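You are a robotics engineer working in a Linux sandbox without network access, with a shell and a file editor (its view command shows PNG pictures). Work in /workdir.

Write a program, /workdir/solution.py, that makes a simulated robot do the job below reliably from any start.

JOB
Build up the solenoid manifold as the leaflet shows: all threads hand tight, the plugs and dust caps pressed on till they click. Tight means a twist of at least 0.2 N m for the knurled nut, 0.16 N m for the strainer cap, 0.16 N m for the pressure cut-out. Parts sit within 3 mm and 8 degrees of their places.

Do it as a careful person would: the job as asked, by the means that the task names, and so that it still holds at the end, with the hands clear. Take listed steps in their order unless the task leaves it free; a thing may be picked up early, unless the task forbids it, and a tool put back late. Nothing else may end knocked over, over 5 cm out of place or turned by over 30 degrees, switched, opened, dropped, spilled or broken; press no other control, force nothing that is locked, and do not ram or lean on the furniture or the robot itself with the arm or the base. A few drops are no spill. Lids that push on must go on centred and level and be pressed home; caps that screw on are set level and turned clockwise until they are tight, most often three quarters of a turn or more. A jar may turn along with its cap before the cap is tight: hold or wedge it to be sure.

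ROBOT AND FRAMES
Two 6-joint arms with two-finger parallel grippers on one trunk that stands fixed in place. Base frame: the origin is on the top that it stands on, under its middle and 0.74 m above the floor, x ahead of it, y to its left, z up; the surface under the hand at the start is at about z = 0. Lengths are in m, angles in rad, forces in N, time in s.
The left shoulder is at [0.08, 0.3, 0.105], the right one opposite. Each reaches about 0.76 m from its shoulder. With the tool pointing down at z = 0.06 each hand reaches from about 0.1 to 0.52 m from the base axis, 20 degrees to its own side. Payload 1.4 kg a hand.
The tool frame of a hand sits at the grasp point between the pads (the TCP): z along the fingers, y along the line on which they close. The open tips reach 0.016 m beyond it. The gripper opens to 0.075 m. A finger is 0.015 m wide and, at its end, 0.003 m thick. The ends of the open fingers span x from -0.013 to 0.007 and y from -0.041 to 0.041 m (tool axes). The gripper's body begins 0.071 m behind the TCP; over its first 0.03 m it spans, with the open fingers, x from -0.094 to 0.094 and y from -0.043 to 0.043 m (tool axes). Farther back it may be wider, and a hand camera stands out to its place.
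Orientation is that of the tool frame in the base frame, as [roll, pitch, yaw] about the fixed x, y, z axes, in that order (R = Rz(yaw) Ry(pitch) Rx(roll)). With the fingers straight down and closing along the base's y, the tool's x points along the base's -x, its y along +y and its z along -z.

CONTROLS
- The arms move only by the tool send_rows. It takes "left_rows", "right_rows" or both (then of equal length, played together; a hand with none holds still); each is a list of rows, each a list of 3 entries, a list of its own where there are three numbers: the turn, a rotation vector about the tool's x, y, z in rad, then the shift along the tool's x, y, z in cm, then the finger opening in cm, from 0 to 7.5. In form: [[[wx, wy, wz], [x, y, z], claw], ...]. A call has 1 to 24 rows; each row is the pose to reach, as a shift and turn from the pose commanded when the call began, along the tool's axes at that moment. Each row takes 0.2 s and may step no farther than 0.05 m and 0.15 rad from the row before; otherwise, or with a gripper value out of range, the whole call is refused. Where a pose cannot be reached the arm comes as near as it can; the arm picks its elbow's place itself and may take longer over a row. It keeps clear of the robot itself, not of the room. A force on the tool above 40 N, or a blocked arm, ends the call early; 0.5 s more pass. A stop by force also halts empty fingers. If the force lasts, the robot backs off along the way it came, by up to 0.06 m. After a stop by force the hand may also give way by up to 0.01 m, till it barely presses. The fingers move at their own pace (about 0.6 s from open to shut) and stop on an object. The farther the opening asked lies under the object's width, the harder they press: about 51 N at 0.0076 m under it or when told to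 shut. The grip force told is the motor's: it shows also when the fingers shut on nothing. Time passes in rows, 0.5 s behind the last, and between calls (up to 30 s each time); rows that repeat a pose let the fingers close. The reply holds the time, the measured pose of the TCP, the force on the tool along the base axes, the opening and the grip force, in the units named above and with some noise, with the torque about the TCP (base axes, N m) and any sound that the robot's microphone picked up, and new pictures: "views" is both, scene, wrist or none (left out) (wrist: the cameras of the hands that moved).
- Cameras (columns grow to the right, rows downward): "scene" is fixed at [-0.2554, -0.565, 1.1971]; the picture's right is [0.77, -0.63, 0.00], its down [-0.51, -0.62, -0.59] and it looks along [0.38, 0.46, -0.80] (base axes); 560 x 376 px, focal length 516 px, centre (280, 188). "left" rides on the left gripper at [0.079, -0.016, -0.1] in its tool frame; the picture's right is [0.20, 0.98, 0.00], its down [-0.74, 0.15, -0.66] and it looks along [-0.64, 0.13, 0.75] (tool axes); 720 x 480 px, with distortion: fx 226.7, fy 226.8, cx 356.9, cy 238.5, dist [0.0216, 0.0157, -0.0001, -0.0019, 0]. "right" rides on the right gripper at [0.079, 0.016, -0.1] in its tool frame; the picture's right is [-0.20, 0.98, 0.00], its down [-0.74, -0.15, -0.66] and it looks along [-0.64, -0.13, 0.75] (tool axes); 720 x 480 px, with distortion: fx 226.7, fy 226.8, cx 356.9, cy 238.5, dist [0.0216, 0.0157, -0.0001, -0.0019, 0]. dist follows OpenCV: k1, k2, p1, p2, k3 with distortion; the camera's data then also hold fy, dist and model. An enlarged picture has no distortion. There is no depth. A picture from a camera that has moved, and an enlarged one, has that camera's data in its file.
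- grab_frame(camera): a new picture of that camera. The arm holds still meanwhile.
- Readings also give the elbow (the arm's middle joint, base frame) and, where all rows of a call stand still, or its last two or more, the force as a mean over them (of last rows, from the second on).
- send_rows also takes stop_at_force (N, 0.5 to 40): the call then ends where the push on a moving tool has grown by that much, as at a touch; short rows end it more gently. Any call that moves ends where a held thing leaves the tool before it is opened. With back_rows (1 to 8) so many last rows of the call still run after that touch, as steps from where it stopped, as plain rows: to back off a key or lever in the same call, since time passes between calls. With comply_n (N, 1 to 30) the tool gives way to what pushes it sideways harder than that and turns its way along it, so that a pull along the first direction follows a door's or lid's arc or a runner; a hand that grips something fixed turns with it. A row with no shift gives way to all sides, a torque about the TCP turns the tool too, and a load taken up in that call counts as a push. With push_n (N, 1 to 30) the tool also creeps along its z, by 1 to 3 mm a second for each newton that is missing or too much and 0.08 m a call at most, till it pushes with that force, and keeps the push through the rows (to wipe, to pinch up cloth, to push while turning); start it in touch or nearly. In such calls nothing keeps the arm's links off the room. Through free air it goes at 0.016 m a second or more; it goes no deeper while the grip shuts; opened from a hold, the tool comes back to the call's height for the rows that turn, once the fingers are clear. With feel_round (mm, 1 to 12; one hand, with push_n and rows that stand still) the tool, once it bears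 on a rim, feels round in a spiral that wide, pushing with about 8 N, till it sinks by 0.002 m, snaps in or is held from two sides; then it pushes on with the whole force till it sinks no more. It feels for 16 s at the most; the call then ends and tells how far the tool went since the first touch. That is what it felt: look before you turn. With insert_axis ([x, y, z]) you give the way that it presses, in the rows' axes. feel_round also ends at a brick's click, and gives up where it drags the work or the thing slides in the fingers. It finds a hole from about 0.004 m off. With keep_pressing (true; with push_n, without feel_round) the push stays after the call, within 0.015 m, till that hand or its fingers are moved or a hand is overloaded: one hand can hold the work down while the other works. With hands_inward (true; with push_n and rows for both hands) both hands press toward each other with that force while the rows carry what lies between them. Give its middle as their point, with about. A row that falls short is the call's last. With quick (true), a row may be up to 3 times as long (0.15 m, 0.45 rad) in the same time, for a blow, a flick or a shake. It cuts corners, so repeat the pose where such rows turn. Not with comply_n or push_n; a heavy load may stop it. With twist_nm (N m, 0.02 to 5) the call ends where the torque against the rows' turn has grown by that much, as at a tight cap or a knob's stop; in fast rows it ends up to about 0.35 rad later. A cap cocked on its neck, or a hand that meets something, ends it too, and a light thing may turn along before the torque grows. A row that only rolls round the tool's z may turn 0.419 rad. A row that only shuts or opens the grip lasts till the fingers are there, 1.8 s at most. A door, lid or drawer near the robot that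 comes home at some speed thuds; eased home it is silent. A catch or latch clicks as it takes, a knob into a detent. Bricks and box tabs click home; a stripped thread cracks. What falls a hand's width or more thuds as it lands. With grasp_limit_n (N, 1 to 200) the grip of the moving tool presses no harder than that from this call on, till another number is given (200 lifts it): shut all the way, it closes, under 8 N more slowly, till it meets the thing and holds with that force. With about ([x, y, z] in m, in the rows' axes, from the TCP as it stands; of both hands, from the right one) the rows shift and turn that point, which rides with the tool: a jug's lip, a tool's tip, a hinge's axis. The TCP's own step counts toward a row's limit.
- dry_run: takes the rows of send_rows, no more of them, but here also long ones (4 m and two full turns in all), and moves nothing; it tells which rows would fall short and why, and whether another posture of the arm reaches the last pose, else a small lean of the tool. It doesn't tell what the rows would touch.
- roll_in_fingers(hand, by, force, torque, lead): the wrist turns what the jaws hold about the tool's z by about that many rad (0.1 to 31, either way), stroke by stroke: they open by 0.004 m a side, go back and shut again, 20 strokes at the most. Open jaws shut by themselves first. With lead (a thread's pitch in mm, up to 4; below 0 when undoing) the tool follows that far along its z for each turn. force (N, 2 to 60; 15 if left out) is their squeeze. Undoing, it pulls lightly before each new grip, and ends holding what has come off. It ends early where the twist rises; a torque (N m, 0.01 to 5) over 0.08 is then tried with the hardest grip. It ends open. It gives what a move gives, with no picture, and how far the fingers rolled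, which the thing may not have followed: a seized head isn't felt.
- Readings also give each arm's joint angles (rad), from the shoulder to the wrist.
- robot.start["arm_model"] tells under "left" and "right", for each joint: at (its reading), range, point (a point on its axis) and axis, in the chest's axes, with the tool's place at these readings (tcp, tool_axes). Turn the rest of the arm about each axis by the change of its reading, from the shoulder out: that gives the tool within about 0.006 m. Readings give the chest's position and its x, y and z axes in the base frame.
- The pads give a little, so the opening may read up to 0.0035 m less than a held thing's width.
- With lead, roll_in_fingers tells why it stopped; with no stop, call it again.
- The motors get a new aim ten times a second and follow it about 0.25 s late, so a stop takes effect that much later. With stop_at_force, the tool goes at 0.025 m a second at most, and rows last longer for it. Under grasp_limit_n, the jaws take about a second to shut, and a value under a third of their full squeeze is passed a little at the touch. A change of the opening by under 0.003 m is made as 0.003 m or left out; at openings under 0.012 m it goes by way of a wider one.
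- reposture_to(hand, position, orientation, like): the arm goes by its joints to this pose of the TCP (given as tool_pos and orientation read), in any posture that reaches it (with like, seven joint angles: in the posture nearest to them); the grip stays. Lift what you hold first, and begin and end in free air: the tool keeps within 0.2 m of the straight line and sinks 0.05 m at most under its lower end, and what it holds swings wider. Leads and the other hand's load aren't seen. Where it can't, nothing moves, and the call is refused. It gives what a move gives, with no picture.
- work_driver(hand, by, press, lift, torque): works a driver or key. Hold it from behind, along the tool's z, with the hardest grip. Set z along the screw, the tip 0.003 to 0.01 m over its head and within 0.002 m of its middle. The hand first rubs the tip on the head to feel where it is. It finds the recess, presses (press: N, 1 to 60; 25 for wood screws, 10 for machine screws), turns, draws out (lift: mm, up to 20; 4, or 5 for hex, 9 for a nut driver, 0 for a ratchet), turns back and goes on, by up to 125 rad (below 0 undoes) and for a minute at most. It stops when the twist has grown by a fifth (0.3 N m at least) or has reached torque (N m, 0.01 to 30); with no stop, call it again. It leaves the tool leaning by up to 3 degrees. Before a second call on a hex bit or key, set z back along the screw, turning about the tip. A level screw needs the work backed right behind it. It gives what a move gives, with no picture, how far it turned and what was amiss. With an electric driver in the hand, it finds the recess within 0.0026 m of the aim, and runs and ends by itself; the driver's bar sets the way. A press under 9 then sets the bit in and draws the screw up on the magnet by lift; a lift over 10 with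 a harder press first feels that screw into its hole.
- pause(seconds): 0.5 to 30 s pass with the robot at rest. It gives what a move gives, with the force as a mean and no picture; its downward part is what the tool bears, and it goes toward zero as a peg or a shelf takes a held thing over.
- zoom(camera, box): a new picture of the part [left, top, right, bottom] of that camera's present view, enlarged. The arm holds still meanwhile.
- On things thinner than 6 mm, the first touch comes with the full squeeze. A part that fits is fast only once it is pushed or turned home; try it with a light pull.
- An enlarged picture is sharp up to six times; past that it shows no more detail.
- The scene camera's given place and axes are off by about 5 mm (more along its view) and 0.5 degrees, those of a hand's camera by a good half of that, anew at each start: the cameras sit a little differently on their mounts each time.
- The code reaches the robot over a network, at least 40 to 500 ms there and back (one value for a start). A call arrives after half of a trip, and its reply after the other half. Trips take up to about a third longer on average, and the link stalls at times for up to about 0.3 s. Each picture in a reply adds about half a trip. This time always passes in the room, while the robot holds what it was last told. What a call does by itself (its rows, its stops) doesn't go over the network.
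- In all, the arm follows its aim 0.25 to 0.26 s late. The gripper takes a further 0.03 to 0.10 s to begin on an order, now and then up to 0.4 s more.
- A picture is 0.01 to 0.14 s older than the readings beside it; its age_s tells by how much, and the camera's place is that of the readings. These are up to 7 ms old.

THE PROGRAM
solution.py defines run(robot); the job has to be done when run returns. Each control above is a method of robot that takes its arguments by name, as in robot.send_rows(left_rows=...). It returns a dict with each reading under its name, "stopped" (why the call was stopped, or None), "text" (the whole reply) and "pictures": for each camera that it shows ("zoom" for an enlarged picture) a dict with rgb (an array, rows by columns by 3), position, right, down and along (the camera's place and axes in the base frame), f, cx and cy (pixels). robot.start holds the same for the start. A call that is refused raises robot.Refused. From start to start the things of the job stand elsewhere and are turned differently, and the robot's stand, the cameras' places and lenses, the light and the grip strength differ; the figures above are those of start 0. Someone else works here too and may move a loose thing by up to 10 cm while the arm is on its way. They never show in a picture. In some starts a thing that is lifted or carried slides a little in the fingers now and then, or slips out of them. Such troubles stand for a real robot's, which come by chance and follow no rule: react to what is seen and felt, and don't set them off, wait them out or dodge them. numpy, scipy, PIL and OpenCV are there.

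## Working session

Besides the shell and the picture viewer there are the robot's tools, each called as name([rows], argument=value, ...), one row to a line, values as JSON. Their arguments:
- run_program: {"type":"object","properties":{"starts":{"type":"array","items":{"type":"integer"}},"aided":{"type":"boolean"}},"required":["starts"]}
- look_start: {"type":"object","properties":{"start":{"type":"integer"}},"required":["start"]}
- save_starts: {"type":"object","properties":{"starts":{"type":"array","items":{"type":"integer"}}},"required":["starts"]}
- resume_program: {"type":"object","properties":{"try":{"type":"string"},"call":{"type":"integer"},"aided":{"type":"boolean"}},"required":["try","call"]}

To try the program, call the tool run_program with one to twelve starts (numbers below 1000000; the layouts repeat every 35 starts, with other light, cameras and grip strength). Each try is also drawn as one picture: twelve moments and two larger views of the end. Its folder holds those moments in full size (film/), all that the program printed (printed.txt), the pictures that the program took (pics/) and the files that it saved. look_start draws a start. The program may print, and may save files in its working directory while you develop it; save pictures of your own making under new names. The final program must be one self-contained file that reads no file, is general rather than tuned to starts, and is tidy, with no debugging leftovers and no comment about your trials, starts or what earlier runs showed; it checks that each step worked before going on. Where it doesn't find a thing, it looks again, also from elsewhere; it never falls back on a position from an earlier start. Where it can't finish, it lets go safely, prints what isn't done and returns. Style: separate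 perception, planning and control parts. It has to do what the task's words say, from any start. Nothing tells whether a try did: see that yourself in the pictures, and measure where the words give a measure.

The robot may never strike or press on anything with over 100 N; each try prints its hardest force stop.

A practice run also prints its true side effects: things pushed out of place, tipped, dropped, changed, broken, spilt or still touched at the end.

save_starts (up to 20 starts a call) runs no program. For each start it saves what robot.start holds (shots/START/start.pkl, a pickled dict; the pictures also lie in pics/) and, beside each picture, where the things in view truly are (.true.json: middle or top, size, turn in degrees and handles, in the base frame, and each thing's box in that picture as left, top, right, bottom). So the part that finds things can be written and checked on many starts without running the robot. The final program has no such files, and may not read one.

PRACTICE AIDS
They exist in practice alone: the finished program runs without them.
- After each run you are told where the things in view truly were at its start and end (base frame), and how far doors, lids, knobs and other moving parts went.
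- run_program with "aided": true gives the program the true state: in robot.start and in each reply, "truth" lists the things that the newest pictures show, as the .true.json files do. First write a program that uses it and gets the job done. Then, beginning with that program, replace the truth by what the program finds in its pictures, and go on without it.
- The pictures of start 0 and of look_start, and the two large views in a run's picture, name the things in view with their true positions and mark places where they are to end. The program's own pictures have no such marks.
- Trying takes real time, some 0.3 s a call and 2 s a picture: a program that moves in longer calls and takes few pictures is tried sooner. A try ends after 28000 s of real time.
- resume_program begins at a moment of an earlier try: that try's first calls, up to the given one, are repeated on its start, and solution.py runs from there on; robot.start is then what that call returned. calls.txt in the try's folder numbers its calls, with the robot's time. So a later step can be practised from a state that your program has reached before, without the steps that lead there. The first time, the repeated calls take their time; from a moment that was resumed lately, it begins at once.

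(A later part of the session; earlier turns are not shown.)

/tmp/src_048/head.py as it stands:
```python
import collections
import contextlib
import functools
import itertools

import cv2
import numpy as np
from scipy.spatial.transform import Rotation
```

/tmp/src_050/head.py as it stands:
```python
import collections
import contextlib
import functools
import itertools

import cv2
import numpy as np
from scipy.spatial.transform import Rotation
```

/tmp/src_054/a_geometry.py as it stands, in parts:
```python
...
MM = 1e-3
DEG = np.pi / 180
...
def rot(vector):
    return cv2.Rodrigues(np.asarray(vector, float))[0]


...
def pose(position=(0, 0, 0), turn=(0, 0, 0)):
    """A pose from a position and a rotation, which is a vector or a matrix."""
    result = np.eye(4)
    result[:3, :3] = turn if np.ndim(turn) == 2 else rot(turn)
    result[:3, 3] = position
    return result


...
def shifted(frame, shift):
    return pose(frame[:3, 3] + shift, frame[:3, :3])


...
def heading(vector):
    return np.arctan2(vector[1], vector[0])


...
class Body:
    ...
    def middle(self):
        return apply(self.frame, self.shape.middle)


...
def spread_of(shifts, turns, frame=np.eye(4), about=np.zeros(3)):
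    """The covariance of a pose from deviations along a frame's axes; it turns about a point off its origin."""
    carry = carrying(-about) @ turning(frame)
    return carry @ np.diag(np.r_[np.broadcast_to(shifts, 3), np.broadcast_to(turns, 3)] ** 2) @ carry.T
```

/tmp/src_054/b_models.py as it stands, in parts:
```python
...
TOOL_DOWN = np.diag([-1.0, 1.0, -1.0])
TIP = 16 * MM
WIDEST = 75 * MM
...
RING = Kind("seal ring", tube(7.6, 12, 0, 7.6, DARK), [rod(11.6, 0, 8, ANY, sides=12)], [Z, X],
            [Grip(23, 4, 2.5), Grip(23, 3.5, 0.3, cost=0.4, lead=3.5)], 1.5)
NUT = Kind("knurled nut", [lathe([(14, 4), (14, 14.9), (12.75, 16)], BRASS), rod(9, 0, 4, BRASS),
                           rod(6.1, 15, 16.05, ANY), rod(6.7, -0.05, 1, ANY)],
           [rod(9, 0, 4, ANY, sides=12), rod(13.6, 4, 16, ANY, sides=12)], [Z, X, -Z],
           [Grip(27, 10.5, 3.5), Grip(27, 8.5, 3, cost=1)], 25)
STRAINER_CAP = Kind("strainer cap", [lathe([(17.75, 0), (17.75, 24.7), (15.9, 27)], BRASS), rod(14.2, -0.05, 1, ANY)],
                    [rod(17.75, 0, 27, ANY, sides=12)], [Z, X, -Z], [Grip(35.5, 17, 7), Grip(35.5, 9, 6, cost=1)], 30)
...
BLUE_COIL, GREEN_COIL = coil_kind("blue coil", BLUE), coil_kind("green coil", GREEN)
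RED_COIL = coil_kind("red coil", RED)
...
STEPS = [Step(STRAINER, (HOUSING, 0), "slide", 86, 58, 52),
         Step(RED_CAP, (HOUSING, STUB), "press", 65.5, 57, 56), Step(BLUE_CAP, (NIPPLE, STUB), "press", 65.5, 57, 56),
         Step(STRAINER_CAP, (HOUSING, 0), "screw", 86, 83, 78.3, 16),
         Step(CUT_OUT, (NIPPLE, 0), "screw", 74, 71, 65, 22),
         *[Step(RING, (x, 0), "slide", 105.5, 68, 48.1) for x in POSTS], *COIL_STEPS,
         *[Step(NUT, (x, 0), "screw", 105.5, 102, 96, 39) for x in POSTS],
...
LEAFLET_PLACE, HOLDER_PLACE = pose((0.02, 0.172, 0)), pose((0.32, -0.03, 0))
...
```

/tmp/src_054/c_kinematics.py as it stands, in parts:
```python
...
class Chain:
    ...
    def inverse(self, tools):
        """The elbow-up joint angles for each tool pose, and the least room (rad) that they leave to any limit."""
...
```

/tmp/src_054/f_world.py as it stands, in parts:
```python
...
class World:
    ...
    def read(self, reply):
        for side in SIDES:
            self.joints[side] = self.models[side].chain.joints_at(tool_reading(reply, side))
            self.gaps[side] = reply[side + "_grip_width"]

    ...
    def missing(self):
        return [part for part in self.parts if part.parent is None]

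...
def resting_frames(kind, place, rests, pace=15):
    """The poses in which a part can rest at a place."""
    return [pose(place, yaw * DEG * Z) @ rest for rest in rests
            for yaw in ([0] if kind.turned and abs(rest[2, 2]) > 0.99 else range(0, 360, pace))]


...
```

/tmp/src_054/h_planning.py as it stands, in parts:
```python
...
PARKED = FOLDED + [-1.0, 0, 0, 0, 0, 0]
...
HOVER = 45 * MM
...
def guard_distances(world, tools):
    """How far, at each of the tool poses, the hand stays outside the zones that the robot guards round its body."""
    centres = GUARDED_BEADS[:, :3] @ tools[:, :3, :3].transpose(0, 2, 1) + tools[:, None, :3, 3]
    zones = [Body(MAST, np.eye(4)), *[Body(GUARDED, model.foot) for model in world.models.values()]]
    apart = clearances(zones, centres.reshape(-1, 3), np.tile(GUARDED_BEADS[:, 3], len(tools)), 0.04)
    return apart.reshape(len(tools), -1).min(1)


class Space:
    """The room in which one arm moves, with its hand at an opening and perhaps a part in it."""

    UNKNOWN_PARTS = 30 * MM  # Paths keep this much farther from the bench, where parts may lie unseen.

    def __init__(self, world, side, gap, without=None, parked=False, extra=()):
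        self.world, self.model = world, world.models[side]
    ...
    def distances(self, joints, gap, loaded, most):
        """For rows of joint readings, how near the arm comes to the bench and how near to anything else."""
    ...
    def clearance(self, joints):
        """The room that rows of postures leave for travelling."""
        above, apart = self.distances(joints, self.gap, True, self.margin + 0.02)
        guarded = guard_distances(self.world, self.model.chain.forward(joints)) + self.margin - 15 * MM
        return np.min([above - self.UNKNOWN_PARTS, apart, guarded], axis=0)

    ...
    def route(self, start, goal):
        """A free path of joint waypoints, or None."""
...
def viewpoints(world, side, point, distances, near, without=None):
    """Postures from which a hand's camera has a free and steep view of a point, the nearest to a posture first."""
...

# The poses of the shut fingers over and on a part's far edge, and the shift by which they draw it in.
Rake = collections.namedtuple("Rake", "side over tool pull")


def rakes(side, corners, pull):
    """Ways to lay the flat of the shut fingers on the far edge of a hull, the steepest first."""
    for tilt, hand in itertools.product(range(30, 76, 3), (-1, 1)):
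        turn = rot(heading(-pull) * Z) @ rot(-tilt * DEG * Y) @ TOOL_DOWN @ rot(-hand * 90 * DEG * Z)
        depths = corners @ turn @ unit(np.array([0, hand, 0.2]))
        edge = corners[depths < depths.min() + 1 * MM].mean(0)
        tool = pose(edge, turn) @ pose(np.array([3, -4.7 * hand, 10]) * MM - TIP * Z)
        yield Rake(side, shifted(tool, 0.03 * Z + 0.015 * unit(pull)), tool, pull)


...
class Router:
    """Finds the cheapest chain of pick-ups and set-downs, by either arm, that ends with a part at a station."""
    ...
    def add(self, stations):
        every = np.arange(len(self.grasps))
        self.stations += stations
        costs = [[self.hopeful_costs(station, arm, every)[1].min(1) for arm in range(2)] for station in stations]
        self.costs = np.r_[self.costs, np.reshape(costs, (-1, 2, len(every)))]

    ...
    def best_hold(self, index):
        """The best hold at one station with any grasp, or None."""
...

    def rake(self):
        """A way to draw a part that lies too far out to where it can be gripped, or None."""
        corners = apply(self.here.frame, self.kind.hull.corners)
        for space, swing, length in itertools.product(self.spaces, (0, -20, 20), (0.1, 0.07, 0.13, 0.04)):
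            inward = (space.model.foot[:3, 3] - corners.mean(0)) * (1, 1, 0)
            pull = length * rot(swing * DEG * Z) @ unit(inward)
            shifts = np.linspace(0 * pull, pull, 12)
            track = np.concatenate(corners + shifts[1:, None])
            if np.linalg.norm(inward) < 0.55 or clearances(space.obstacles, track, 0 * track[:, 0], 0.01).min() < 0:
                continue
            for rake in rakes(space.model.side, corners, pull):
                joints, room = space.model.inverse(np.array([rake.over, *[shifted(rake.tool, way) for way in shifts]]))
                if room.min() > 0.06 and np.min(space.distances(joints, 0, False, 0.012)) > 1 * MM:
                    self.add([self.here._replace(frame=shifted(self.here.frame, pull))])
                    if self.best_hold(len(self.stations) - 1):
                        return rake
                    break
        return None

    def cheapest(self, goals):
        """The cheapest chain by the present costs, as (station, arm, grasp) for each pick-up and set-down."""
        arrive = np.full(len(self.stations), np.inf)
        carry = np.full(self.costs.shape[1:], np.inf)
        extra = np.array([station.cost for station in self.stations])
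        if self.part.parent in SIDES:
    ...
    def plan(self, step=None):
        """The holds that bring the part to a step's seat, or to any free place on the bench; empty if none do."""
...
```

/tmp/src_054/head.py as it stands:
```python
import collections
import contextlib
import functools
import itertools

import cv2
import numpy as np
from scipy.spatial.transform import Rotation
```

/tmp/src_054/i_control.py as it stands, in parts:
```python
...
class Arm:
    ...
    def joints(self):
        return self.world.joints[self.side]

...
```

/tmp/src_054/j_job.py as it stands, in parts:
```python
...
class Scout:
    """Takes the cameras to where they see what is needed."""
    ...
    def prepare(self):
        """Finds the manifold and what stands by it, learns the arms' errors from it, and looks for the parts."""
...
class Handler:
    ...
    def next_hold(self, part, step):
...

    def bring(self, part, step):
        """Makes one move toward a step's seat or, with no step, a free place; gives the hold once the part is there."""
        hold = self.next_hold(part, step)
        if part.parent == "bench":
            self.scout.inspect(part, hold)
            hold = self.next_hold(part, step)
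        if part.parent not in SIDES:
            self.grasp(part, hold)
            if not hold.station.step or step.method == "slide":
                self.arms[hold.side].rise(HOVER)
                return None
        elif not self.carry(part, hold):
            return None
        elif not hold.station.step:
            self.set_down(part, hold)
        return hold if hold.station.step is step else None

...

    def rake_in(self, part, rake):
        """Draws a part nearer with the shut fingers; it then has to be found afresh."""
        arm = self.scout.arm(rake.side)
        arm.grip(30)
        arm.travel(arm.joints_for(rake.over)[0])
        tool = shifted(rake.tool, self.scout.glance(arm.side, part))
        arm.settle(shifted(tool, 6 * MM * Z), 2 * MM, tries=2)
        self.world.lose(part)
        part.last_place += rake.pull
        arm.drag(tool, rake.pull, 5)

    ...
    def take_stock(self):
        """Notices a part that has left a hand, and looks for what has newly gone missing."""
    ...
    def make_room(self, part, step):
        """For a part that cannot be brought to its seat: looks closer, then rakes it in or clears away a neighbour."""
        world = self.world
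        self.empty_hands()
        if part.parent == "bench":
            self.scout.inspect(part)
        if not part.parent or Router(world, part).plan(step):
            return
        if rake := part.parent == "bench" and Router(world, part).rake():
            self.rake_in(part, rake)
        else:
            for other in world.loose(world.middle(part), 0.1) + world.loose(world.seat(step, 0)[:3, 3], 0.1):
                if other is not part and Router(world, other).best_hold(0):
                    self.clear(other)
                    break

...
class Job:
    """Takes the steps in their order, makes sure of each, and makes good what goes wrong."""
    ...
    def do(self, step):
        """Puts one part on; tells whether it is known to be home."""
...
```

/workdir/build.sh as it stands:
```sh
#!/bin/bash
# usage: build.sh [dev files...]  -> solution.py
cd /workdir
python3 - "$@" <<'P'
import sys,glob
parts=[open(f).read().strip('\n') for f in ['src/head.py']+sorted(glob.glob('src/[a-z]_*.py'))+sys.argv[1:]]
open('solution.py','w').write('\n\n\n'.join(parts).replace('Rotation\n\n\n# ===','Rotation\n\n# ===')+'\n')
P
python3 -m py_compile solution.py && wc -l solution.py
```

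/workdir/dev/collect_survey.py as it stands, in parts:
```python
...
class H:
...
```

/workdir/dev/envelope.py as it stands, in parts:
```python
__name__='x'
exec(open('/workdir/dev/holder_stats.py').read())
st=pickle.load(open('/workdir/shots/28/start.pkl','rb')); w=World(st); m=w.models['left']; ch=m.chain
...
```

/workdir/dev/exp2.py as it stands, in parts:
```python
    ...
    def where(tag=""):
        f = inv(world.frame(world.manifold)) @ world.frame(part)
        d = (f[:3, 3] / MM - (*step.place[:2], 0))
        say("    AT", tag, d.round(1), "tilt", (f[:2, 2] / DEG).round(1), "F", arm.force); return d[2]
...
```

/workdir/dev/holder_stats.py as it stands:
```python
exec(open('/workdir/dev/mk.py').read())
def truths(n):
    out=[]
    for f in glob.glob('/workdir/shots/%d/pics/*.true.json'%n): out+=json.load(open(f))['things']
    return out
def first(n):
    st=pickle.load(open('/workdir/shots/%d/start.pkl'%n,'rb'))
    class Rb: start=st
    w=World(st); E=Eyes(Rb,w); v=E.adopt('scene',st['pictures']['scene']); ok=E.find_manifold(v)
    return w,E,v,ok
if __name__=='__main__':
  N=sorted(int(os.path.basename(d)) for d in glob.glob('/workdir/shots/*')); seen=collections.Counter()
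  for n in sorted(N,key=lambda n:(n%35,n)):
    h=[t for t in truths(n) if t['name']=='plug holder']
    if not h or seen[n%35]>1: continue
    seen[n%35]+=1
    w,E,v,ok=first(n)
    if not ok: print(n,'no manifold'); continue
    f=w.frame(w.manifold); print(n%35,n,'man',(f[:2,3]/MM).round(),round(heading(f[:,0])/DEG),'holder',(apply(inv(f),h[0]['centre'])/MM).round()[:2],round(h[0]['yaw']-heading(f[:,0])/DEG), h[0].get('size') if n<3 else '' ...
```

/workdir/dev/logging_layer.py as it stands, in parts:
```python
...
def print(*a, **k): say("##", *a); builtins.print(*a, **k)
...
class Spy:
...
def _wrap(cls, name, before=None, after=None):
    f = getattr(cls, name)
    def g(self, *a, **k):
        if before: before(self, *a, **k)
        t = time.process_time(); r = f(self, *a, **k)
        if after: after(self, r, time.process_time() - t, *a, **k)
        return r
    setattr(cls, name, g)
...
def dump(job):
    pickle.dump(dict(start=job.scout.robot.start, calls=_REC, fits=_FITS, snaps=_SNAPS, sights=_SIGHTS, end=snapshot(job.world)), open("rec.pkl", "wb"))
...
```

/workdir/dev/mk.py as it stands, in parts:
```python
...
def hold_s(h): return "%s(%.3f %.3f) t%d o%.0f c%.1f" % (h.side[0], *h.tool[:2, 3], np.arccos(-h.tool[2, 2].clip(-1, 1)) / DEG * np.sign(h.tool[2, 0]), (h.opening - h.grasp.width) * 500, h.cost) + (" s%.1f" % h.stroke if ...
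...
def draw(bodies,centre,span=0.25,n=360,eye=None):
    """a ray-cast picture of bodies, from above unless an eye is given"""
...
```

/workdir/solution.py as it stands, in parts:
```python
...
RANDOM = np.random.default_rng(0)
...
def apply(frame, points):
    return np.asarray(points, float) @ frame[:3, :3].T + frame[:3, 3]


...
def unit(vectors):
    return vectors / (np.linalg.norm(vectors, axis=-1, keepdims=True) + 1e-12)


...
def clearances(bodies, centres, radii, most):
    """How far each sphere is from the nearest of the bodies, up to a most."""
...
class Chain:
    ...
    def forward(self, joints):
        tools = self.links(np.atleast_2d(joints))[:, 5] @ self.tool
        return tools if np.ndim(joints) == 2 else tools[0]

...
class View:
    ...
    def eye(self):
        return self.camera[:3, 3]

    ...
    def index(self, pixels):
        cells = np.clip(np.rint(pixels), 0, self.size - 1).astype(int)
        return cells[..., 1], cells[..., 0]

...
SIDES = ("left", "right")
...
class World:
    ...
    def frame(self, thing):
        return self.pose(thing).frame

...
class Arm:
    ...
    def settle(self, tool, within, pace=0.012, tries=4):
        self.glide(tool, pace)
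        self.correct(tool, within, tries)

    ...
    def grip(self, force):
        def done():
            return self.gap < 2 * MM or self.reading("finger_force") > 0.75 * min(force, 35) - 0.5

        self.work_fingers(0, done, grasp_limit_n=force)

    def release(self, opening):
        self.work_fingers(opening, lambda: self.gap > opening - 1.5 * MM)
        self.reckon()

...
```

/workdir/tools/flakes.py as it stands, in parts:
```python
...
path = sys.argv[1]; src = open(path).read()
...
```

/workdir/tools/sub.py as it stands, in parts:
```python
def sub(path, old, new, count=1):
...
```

```bash
cd /workdir && sed -n 330,432p src/h_planning.py; sed -n 196,273p src/b_models.py; for n in 460 462 464; do python3 -c "
import json;j=json.load(open('runs/055_start32/pics/'+sorted(__import__('os').listdir('runs/055_start32/pics'))[-2*(466-$n)]));print({k:j[k] for k in ('position','along')})"; done
```

```text
            shifts = np.linspace(0 * pull, pull, 12)
            track = np.concatenate(corners + shifts[1:, None])
            if np.linalg.norm(inward) < 0.55 or clearances(space.obstacles, track, 0 * track[:, 0], 0.01).min() < 0:
                continue
            for rake in rakes(space.model.side, corners, pull):
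                joints, room = space.model.inverse(np.array([rake.over, *[shifted(rake.tool, way) for way in shifts]]))
                if room.min() > 0.06 and np.min(space.distances(joints, 0, False, 0.012)) > 1 * MM:
                    self.add([self.here._replace(frame=shifted(self.here.frame, pull))])
                    if self.best_hold(len(self.stations) - 1):
                        return rake
                    break
        return None

    def cheapest(self, goals):
        """The cheapest chain by the present costs, as (station, arm, grasp) for each pick-up and set-down."""
        arrive = np.full(len(self.stations), np.inf)
        carry = np.full(self.costs.shape[1:], np.inf)
        extra = np.array([station.cost for station in self.stations])
        if self.part.parent in SIDES:
            carry[SIDES.index(self.part.parent), len(self.kind.grasps):] = 0
        else:
            arrive[0] = 0
        layers, best = [], (np.inf, [])
        for _ in range(5):
            taken = None
            if np.isfinite(arrive).any():
                totals = arrive[:, None, None] + self.costs + self.MOVE
                carry, taken = totals.min(0), totals.argmin(0)
            totals = (carry + self.costs).reshape(len(arrive), -1)
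            arrive = totals.min(1) + extra
            layers.append((taken, totals.argmin(1)))
            station = goals[arrive[goals].argmin()]
            if arrive[station] < best[0]:
                best = (arrive[station], [])
                for taken, brought in layers[::-1]:
                    hold = divmod(brought[station], len(self.grasps))
                    best[1].insert(0, (station, *hold))
                    if taken is not None:
                        station = taken[hold]
                        best[1].insert(0, (station, *hold))
            arrive[[0, *goals]] = np.inf
            if np.isinf(arrive).all():
                break
        return best

    def solve(self, goals):
        """Checks only what lies on the cheapest chain, until that chain holds."""
        while True:
            cost, chain = self.cheapest(goals)
            unchecked = [link for link in chain if link not in self.holds]
            if not unchecked:
                return cost, [self.holds[link] for link in chain]
            for link in unchecked:
                self.holds[link] = self.check(*link)
                self.costs[link] = max(self.holds[link].cost - self.CONTENT, self.costs[link] - 0.2)
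                if np.isinf(self.costs[link]):
                    break

    def stopovers(self, toward, upright=0.0):
        """Stations on the free bench on the way to a place, with a bonus for those where the part stands upright."""
        world, here = self.world, self.here.frame[:3, 3]
        spots = GRID[::7, ::7].reshape(-1, 3)
        reach = np.min([np.linalg.norm(spots[:, :2] - model.chain.base, axis=1) for model in world.models.values()], 0)
        spots = spots[(reach > 0.16) & (reach < 0.42) & (spots[:, 0] > 0.07) & (np.abs(spots[:, 1]) < 0.55)]
        free = clearances(self.spaces[0].obstacles, spots, np.zeros(len(spots)), 0.12) - self.kind.hull.radius
        costs = (0.012 / np.maximum(free, 1e-4) + np.linalg.norm(spots - here, axis=1)
                 + np.linalg.norm(spots - toward, axis=1))
        chosen = []
        for k in np.argsort(costs):
            apart = 0.045 if abs(spots[k, 1]) < 0.08 else 0.08
            if free[k] > 0.015 and all(np.linalg.norm(spots[k] - spots[other]) > apart for other in chosen):
                chosen.append(k)
        chosen = sorted(chosen, key=lambda k: costs[k] - 0.5 * (abs(spots[k, 1]) < 0.08))[:14]
        return [Station(frame, HOVER, costs[k] + upright * (frame[2, 2] < 0.9), None) for k in chosen
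                for frame in resting_frames(self.kind, spots[k] * (1, 1, 0), self.kind.rests, 30)]

    def put_away(self):
        """The holds that bring the part to a free place; one that sits too deep in the hand is let go just over it."""
        places = self.stopovers(self.here.frame[:3, 3], 2 * self.MOVE)
        for drop in (0, 4 * MM, 10 * MM, 20 * MM) if self.part.parent in SIDES else (0,):
            self.add([place._replace(frame=shifted(place.frame, drop * Z)) for place in places])
            if holds := self.solve(list(range(1, len(self.stations))))[1]:
                return holds
        return []

    def plan(self, step=None):
        """The holds that bring the part to a step's seat, or to any free place on the bench; empty if none do."""
        if self.part.parent == "bench" and not self.best_hold(0):
            return list(filter(None, [self.pick_up()]))
        if step is None:
            return self.put_away()
        self.add([seat_station(self.world, step)])
        if self.part.step is step and self.here.frame[2, 2] > np.cos(20 * DEG):
            return list(filter(None, [self.best_hold(1)]))
        cost, holds = self.solve([1])
        if cost < 2 * self.MOVE + 2 - self.MOVE * (self.part.parent in SIDES):
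            return holds
        places = self.stopovers(self.stations[1].frame[:3, 3])
        if self.kind is RING:  # A slanted hand that lays a ring flat has to let go just over the bench.
            places += [place._replace(frame=shifted(place.frame, 4 * MM * Z), cost=place.cost + 1.5)
                       for place in places if place.frame[2, 2] > 0.9]
        self.add(places)
        return self.solve([1])[1]
# Where the manifold and the leaflet may stand before the robot, as long as they have not been found.
STRAIGHT_AHEAD = pose(0.36 * X, -90 * DEG * Z)
UNEXPLORED = Shape([block((200, 900), (-600, 600), (0, 106), ANY), block((520, 900), (-600, 600), (0, 300), ANY)])


def capsule(start, end, radius):
    """A solid round a line between two points."""
    start, line = np.array(start, float), np.subtract(end, start)
    length = np.linalg.norm(line)
    return lathe([(0.6 * radius, -radius), (radius, -0.4 * radius), (radius, length + 0.4 * radius),
                  (0.6 * radius, length + radius)], ANY, at=start, axis=line / length, sides=10)


def beads(start, end, radius):
    """Spheres (x, y, z, radius in metres) along a line between two points."""
    count = 2 + int(np.linalg.norm(np.subtract(end, start)) / max(1.1 * radius, 5))
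    return np.c_[np.linspace(start, end, count), np.full(count, radius)] * MM


MAST = Shape([rod(57, 0, 45, ANY, sides=12), capsule((0, 0, 40), (0, 0, 65), 41),
              capsule((-2, 0, 77), (-158, 0, 535), 24), capsule((-158, 0, 535), (-157, 0, 675), 30),
              capsule((-122, -38, 665), (-122, 38, 665), 38)])
PEDESTAL = Shape([rod(47, 0, 130, ANY, sides=12)])
FOOT_PLATE = Shape([block((-42, 42), (-104, 104), (0, 2), ANY)])

# The zone round each foot from which, as from the mast, the robot itself holds back these spheres on a hand.
GUARDED = Shape([block((-96, 36), (-110, 110), (0, 60), ANY), rod(60, 0, 160, ANY, sides=12)])
GUARDED_BEADS = np.concatenate([beads((83, 0, -108), (85, 0, -114), 20),
                                *[beads((x, 50 * side, -60), (-5, 28 * side, 0), 18)
                                  for x in (-70, -5) for side in (-1, 1)]])

# Capsules on each moving link, in the upright posture and about the turntable's axis.
LIMBS = {1: [((20, 0, 105), (20, 0, 369), 40), ((20, -12, 369), (20, 12, 369), 46)],
         2: [((20, 0, 369), (-40, 0, 420), 46), ((-43, -14, 403), (-43, 14, 403), 45),
             ((-40, 0, 420), (-40, 0, 614), 38)],
         3: [((-40, -12, 614), (-40, 12, 614), 38), ((-60, 0, 630), (-95, 0, 688), 36)],
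         4: [((-40, 0, 680), (-40, 0, 740), 33)]}
LIMB_SHAPES = {link: Shape([capsule(*limb) for limb in limbs]) for link, limbs in LIMBS.items()}
LIMB_BEADS = {link: np.concatenate([beads(*limb) for limb in limbs]) for link, limbs in LIMBS.items()}
LIMB_BEADS[1] = LIMB_BEADS[1][LIMB_BEADS[1][:, 2] > 0.2]

# A finger in the tool's frame, level by level: z, its back's x, and its inner and outer y beyond half the opening.
FINGER = [(15.8, -4.4, 0, 2.7), (2.6, -15.9, 0, 5.3), (-10.3, -26.9, 0.7, 7.2), (-35.6, -51, 2.4, 17.9),
          (-52.4, -75, 4.1, 25.7)]
FINGER_FRONT = 6.3
PALM = Shape([block((-100, 8), (-66, 66), (-90, -50), ANY)])
HAND = Shape([*PALM.solids, capsule((-44, 0, -100), (-44, 0, -130), 32), block((0, 97), (-30, 30), (-126, -95), ANY)])


@functools.lru_cache(64)
def finger_shape(gap):
    """Both fingers at an opening in millimetres."""
    solids = []
    for side in (-1, 1):
        rings = np.array([[(x, side * (gap / 2 + y), z) for x, y in
                           ((FINGER_FRONT, inner), (FINGER_FRONT, outer), (back, outer), (back, inner))]
                          for z, back, inner, outer in FINGER]) * MM
        solids += [Solid(rings[k:k + 2], DARK) for k in range(len(rings) - 1)]
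    return Shape(solids)


@functools.lru_cache(64)
def hand_beads(gap, camera_y):
    """Spheres that fill the gripper and its camera in the tool's frame, at an opening in millimetres."""
    levels = np.array(FINGER[::-1])
    spheres = []
    for z in (14.4, 10.5, 6, 1, -5, -12, -20, -29, -39, -50):
        back, inner, outer = (np.interp(z, levels[:, 0], levels[:, k]) for k in (1, 2, 3))
        radius, back = (outer - inner) / 2, back - 2.5
        for y in (gap / 2 + inner + radius) * np.array([-1, 1]):
            spheres.append(beads((FINGER_FRONT + 1 - radius, y, z), (back + radius, y, z), radius))
    spheres += [beads((-85, y, -76), (-8, y, -76), 16) for y in (-28, 0, 28)]
    spheres += [beads((-92, -36, z), (-92, 36, z), 8) for z in (-62, -100)]
    spheres += [beads((-44, 0, -95), (-44, 0, -125), 31), beads((-10, camera_y, -100), (70, camera_y, -112), 9),
                beads((83, camera_y, -108), (85, camera_y, -114), 18)]
    spheres = np.concatenate(spheres)
    spheres[:, 3] += 0.012 * np.linalg.norm(spheres[:, :3] - TIP * Z, axis=1) * (spheres[:, 2] < 0)
    return spheres
{'position': [0.0948, 0.3728, 0.2198], 'along': [0.3588, -0.0168, -0.9332]}
{'position': [0.0949, 0.3727, 0.2196], 'along': [0.3602, -0.0132, -0.9327]}
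{'position': [0.0945, 0.3735, 0.2187], 'along': [0.3623, -0.0191, -0.9318]}
```

```bash
cd /workdir && grep -n "^RING\b\|^RING =" -A4 src/b_models.py; cat > dev/t32.py <<'E'
exec(open('/workdir/dev/holder_stats.py').read().split("if __name__")[0])
import time
w,E,v,ok=first(0)
w.put(w.manifold,'bench',pose((0.326,0.156,0),-96*DEG*Z),spread_of(1*MM,.3*DEG)); w.put(w.leaflet,'manifold',LEAFLET_PLACE,spread_of(1*MM,.3*DEG)); w.belief.covariance*=0.003
w.joints.update(left=PARKED,right=PARKED)
def put(kind,x,y,yaw=0):
    p=next(p for p in w.missing() if p.kind is kind); f=resting_frames(kind,np.array([x,y,0]),kind.rests[:1])[0]; w.put(p,'bench',f,spread_of(1*MM,.3*DEG)); return p
ring=put(RING,0.114,0.378); put(BLUE_COIL,0.206,0.479); put(GREEN_COIL,0.235,0.39); put(NUT,0.176,0.217)
m=w.models['left']; print(m.chain.base,m.chain.limits.round(2).tolist(),w.middle(ring))
failed=[]
for k in range(8):
    t=time.time(); H=Router(w,ring,failed).plan(STEPS[5])
    if not H: print('none'); break
    h=H[0]; failed+=[h,h]; sp=Space(w,'left',WIDEST,ring,True); T=np.array([h.tool,shifted(h.tool,HOVER*Z)]); J=m.inverse(T)[0]
    print(hold_s(h),len(H),'J',J[0].round(2),'guard',(guard_distances(w,T)/MM).round(1),'apart',(sp.distances(J,h.opening,False,0.03)[1]/MM).round(1),'%.0fs'%(time.time()-t))
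for gap in (WIDEST,0):
  T=np.array([pose(w.middle(ring),rot(b*DEG*Z)@rot(t*DEG*Y)@rot((y-b)*DEG*Z)@TOOL_DOWN)@pose(-TIP*Z-s*(gap/2+1.4*MM)*Y) for b in range(0,360,30) for t in (0,10,20,30,40) if t or not b for y in range(0,360,15) for s in (-1,1)])
  J,room=m.inverse(T); J2,room2=m.inverse(pose(0.025*Z)@T); ok=np.minimum(room,room2)>0.03; T,J,J2=T[ok],J[ok],J2[ok]
  ab,ap=sp.distances(J,gap,False,0.03); ap=np.minimum(ap,sp.distances(J2,gap,False,0.03)[1]); g=guard_distances(w,T); sc=np.where(ab>1*MM,np.minimum(ap,g),-1)
  print('gap',gap,len(T))
  for k in np.argsort(-sc)[:6]: print(J[k].round(2),'z',T[k,:3,2].round(2),'y',T[k,:3,1].round(2),'above %.1f apart %.1f guard %.1f'%(ab[k]/MM,ap[k]/MM,g[k]/MM))
E
timeout 100 python3 dev/t32.py
```

```text
79:RING = Kind("seal ring", tube(7.6, 12, 0, 7.6, DARK), [rod(11.6, 0, 8, ANY, sides=12)], [Z, X],
80-            [Grip(23, 4, 2.5), Grip(23, 3.5, 0.3, cost=0.4, lead=3.5)], 1.5)
81-NUT = Kind("knurled nut", [lathe([(14, 4), (14, 14.9), (12.75, 16)], BRASS), rod(9, 0, 4, BRASS),
82-                           rod(6.1, 15, 16.05, ANY), rod(6.7, -0.05, 1, ANY)],
83-           [rod(9, 0, 4, ANY, sides=12), rod(13.6, 4, 16, ANY, sides=12)], [Z, X, -Z],
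[0.0601 0.3001] [[-2.58, 3.02], [-1.54, 2.06], [0.03, 3.05], [-1.54, 1.54], [0.03, 3.11], [-2.06, 2.06]] [0.114  0.378  0.0038]
l(0.114 0.382) t0 o9 c15.1 2 J [-1.16 -0.49  2.61  1.01  1.57  0.41] guard [-33.6 -13.8] apart [ 1.3 14.9] 3s
l(0.113 0.381) t0 o3 c16.6 2 J [-1.25 -0.52  2.62  1.03  1.57  0.59] guard [-37.  -13.8] apart [1.3 1.5] 3s
none
gap 0.075 1640
[-0.59 -0.33  2.55  0.98  1.73 -0.84] z [-0.15  0.09 -0.98] y [0.26 0.96 0.04] above 2.8 apart 6.4 guard 9.9
[-0.74 -0.24  2.51  1.    1.69 -0.73] z [-0.17  0.   -0.98] y [0. 1. 0.] above 2.7 apart 6.3 guard 7.6
[-0.68 -0.33  2.55  0.98  1.73 -0.67] z [-0.15  0.09 -0.98] y [0.01 1.   0.09] above 2.9 apart 6.2 guard 7.3
[-0.66 -0.45  2.59  0.97  1.74 -0.67] z [-0.09  0.15 -0.98] y [0.01 0.99 0.15] above 3.3 apart 5.8 guard 6.3
[-0.56 -0.44  2.6   0.97  1.75 -0.82] z [-0.09  0.15 -0.98] y [0.26 0.96 0.12] above 3.1 apart 6.1 guard 5.8
[-0.87 -0.41  2.57  0.98  1.57 -0.87] z [ 0.  0. -1.] y [0. 1. 0.] above 3.9 apart 5.5 guard 4.9
gap 0 1710
[-0.97 -0.19  2.49  1.13  1.37 -0.99] z [-0.   -0.34 -0.94] y [-0.    0.94 -0.34] above 2.8 apart 5.0 guard 4.9
[-1.1   0.18  2.32  1.29  1.28 -1.2 ] z [-0.   -0.64 -0.77] y [-0.    0.77 -0.64] above 3.5 apart 5.3 guard 4.9
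[-1.04 -0.01  2.41  1.21  1.32 -1.1 ] z [-0.   -0.5  -0.87] y [-0.    0.87 -0.5 ] above 3.7 apart 5.4 guard 4.9
[-1.05  0.    2.4   1.2   1.32 -1.11] z [-0.   -0.5  -0.87] y [-0.    0.87 -0.5 ] above 2.3 apart 4.8 guard 4.9
[-1.11  0.19  2.31  1.28  1.28 -1.21] z [-0.   -0.64 -0.77] y [-0.    0.77 -0.64] above 1.7 apart 4.7 guard 4.9
[-0.96 -0.2   2.49  1.14  1.37 -0.99] z [-0.   -0.34 -0.94] y [-0.    0.94 -0.34] above 3.8 apart 5.4 guard 4.0
```

```bash
cd /workdir && cat > /tmp/edit.py <<'E'
import sys; sys.path.insert(0,'tools')
from sub import sub, between
P='src/h_planning.py'; J='src/j_job.py'
sub(P,'''# The poses of the shut fingers over and on a part's far edge, and the shift by which they draw it in.
Rake = collections.namedtuple("Rake", "side over tool pull")


def rakes(side, corners, pull):
''','''# The hand's opening, its poses over and on a part, and the shift by which it draws the part along the bench.
Rake = collections.namedtuple("Rake", "side opening over tool pull")


def inward_rakes(space, corners, pull):
''')
sub(P,'''        yield Rake(side, shifted(tool, 0.03 * Z + 0.015 * unit(pull)), tool, pull)
''','''        yield Rake(space.model.side, 0, shifted(tool, 0.03 * Z + 0.015 * unit(pull)), tool, pull)


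def outward_rakes(space, corners, pull):
    """Ways to set the tip of one open finger into the middle of a hull's top, about the roomiest first."""
    top = np.r_[corners.mean(0)[:2], corners[:, 2].max() - 4 * MM]
    leans = [np.eye(3), *[rot(rot(bearing * DEG * Z) @ X * tilt * DEG)
                          for tilt in (10, 20) for bearing in range(0, 360, 30)]]
    tools = np.array([pose(top, lean @ rot(yaw * DEG * Z) @ TOOL_DOWN) @ pose((-1 * MM, y, -TIP)) for lean in leans
                      for yaw in range(0, 360, 15) for y in np.array([-0.5, 0.5]) * (WIDEST + 3 * MM)])
    joints, room = space.model.inverse(tools)
    tools, joints = tools[room > 0.06], joints[room > 0.06]
    if len(tools):
        above, apart = space.distances(joints, WIDEST, False, 0.012)
        spare = np.min([4 * above, 2 * apart, guard_distances(space.world, tools)], axis=0)
        for tool in tools[np.argsort(2 * MM * RANDOM.random(len(tools)) - spare)[:12]]:
            yield Rake(space.model.side, WIDEST, shifted(tool, 0.03 * Z), tool, pull)
''')
s=open(P).read(); a=s.index('    def rake(self):'); b=s.index('    def cheapest(self')
s=s[:a]+'''    def rake(self):
        """A way to draw a part from too far out, or from too near a foot, to where it can be gripped, or None."""
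        corners = apply(self.here.frame, self.kind.hull.corners)
        for space, swing, length in itertools.product(self.spaces, (0, -20, 20), (0.1, 0.07, 0.13, 0.04)):
            inward = (space.model.foot[:3, 3] - corners.mean(0)) * (1, 1, 0)
            near, far = np.linalg.norm(inward) < 0.16, np.linalg.norm(inward) > 0.55
            pull = (-length if near else length) * rot(swing * DEG * Z) @ unit(inward)
            shifts = np.linspace(0 * pull, pull, 12)
            track = np.concatenate(corners + shifts[1:, None])
            if not (near or far) or clearances(space.obstacles, track, 0 * track[:, 0], 0.01).min() < 0:
                continue
            for rake in (outward_rakes if near else inward_rakes)(space, corners, pull):
                tools = np.array([rake.over, *[shifted(rake.tool, way) for way in shifts]])
                joints, room = space.model.inverse(tools)
                if (room.min() > 0.06 and np.min(space.distances(joints, rake.opening, False, 0.012)) > 1 * MM
                        and not guarded(self.world, *tools)):
                    self.add([self.here._replace(frame=shifted(self.here.frame, pull))])
                    hold = self.best_hold(len(self.stations) - 1)
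                    if hold and not guarded(self.world, hold.tool):
                        return rake
                    break
        return None

'''+s[b:]
open(P,'w').write(s)
sub(P,'''    return apart.reshape(len(tools), -1).min(1)


class Space:''','''    return apart.reshape(len(tools), -1).min(1)


def guarded(world, *tools):
    """Whether the robot may hold the hand back from any of these poses."""
    return guard_distances(world, np.array(tools)).min() < 0


class Space:''')
sub(P,'''        guarded = guard_distances(self.world, self.model.chain.forward(joints)) + self.margin - 15 * MM
        return np.min([above - self.UNKNOWN_PARTS, apart, guarded], axis=0)''','''        outside = guard_distances(self.world, self.model.chain.forward(joints)) + self.margin - 15 * MM
        return np.min([above - self.UNKNOWN_PARTS, apart, outside], axis=0)''')
sub(J,'''            hold = self.next_hold(part, step)
        if part.parent not in SIDES:''','''            hold = self.next_hold(part, step)
            if rake := self.is_barred(hold) and Router(self.world, part).rake():
                self.draw(part, rake)
                return None
        if part.parent not in SIDES:''')
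sub(J,'''    def bring(self, part, step):''','''    def is_barred(self, hold):
        """Whether a hold lies where the robot guards its body, and two grasps have already failed there."""
        failures = sum(np.linalg.norm((other.tool - hold.tool)[:3, 3]) < 0.03 for other in self.failed_holds)
        return failures > 1 and guarded(self.world, hold.tool)

    def bring(self, part, step):''')
sub(J,'''    def rake_in(self, part, rake):
        """Draws a part nearer with the shut fingers; it then has to be found afresh."""
        arm = self.scout.arm(rake.side)
        arm.grip(30)
''','''    def draw(self, part, rake):
        """Draws a part along the bench; it then has to be found afresh."""
        arm = self.scout.arm(rake.side)
        if rake.opening:
            arm.release(rake.opening)
        else:
            arm.grip(30)
''')
sub(J,"arm.settle(shifted(tool, 6 * MM * Z), 2 * MM, tries=2)","arm.settle(shifted(tool, 6 * MM * Z), (0.8 if rake.opening else 2) * MM, tries=2)")
sub(J,"self.rake_in(part, rake)","self.draw(part, rake)")
sub(J,"looks closer, then rakes it in or clears away a neighbour","looks closer, then rakes it or clears away a neighbour")
E
python3 /tmp/edit.py && ./build.sh && awk 'length>120' src/*.py; python3 tools/flakes.py solution.py | grep -v "unused local" | grep -v NUT; cat dev/lib2.py | head -8
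python3 - <<'E'
s=open('/workdir/dev/t32.py').read().split('failed=[]')[0]+'''
for k in range(3):
    t=time.time(); r=Router(w,ring).rake()
    if not r: print('none',time.time()-t); continue
    T=np.array([r.over,r.tool,shifted(r.tool,r.pull)]); J=m.inverse(T)[0]; sp=Space(w,'left',WIDEST)
    print(r.side,(r.pull/MM).round(),J.round(2).tolist(),(guard_distances(w,T)/MM).round(1),'%.1fs'%(time.time()-t))
vp=next(viewpoints(w,'left',w.middle(ring),Scout.NEAR,J[0],ring)); t=time.time(); p=sp.route(vp,J[0]); print('route',p is not None and len(p),time.time()-t)
w.put(ring,'bench',shifted(w.frame(ring),r.pull),spread_of(1*MM,.3*DEG)); H=Router(w,ring).plan(STEPS[5]); print([hold_s(h) for h in H],guard_distances(w,H[0].tool[None]))
'''
open('/workdir/dev/t32b.py','w').write(s)
E
timeout 100 python3 dev/t32b.py; cp solution.py /tmp/final_candidate_3.py; cp /tmp/final_candidate_2.py solution.py
```

```text
2852 solution.py
import sys,pickle,time,json,glob,os
sys.path.insert(0,'/workdir/tools')
from mont import mont
for _f in ['src/head.py']+sorted(glob.glob('src/[a-z]_*.py',root_dir='/workdir')): exec(compile(open('/workdir/'+_f).read(),_f,'exec'))
exec(open('/workdir/dev/ba1.py').read())
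[0.0601 0.3001] [[-2.58, 3.02], [-1.54, 2.06], [0.03, 3.05], [-1.54, 1.54], [0.03, 3.11], [-2.06, 2.06]] [0.114  0.378  0.0038]
left [40. 58.  0.] [[-0.82, -0.3, 2.41, 1.14, 1.7, -0.55], [-0.82, -0.25, 2.5, 1.0, 1.7, -0.55], [-0.86, 0.03, 2.26, 0.96, 1.7, -0.59]] [ 5.6  5.6 40. ] 0.6s
left [40. 58.  0.] [[-0.82, -0.3, 2.41, 1.14, 1.7, -0.55], [-0.82, -0.25, 2.5, 1.0, 1.7, -0.55], [-0.86, 0.03, 2.26, 0.96, 1.7, -0.59]] [ 5.6  5.6 40. ] 0.6s
left [40. 58.  0.] [[-0.82, -0.3, 2.41, 1.14, 1.7, -0.55], [-0.82, -0.25, 2.5, 1.0, 1.7, -0.55], [-0.86, 0.03, 2.26, 0.96, 1.7, -0.59]] [ 5.6  5.6 40. ] 0.6s
route 3 0.019244909286499023
['l(0.154 0.436) t0 o5 c1.7', 'l(0.334 0.228) t0 o4 c0.9'] [0.04]
```

```bash
cd /workdir && cat > dev/hook_test.py <<'E'
class PartialTestOver(BaseException): pass
_wrap(Handler, "draw", before=lambda self, part, rake: print("rake", part.kind.name, (self.world.middle(part) / MM).round(), (rake.pull / MM).round(), "call", self.scout.robot.n, "%.0fs" % self.scout.robot.clock))
def run(robot):
    job, began = Job(Spy(robot)), time.time()
    world, spy = job.world, job.scout.robot
    def watch(*a, **k):
        if spy.clock > 470 or time.time() - began > 900: raise PartialTestOver("out of test time")
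    _wrap(Arm, "send", before=watch)
    try:
        job.scout.prepare()
        print("prepared %.0fs" % spy.clock, "missing", [p.kind.name for p in world.missing()])
        if heading(world.frame(world.manifold)[:, 0]) > -120 * DEG:
            print("ring", job.do(STEPS[5]), "%.0fs" % spy.clock, [(t["name"], t["centre"]) for t in spy.truth if t["name"] == "seal ring"])
        else:
            for kind in (STRAINER_CAP, RED_COIL):
                part = next(p for p in world.parts if p.kind is kind)
                for _ in range(3):
                    with contextlib.suppress(Trouble):
                        job.handler.take_stock()
                        if Router(world, part).best_hold(0): break
                        job.handler.make_room(part, next(s for s in STEPS if s.kind is kind))
                print(kind.name, part.parent and (world.middle(part) / MM).round())
    finally:
        dump(job)
    raise PartialTestOver("this build only tests one step")
E
./build.sh dev/logging_layer.py dev/hook_test.py
```

```text
2972 solution.py
```

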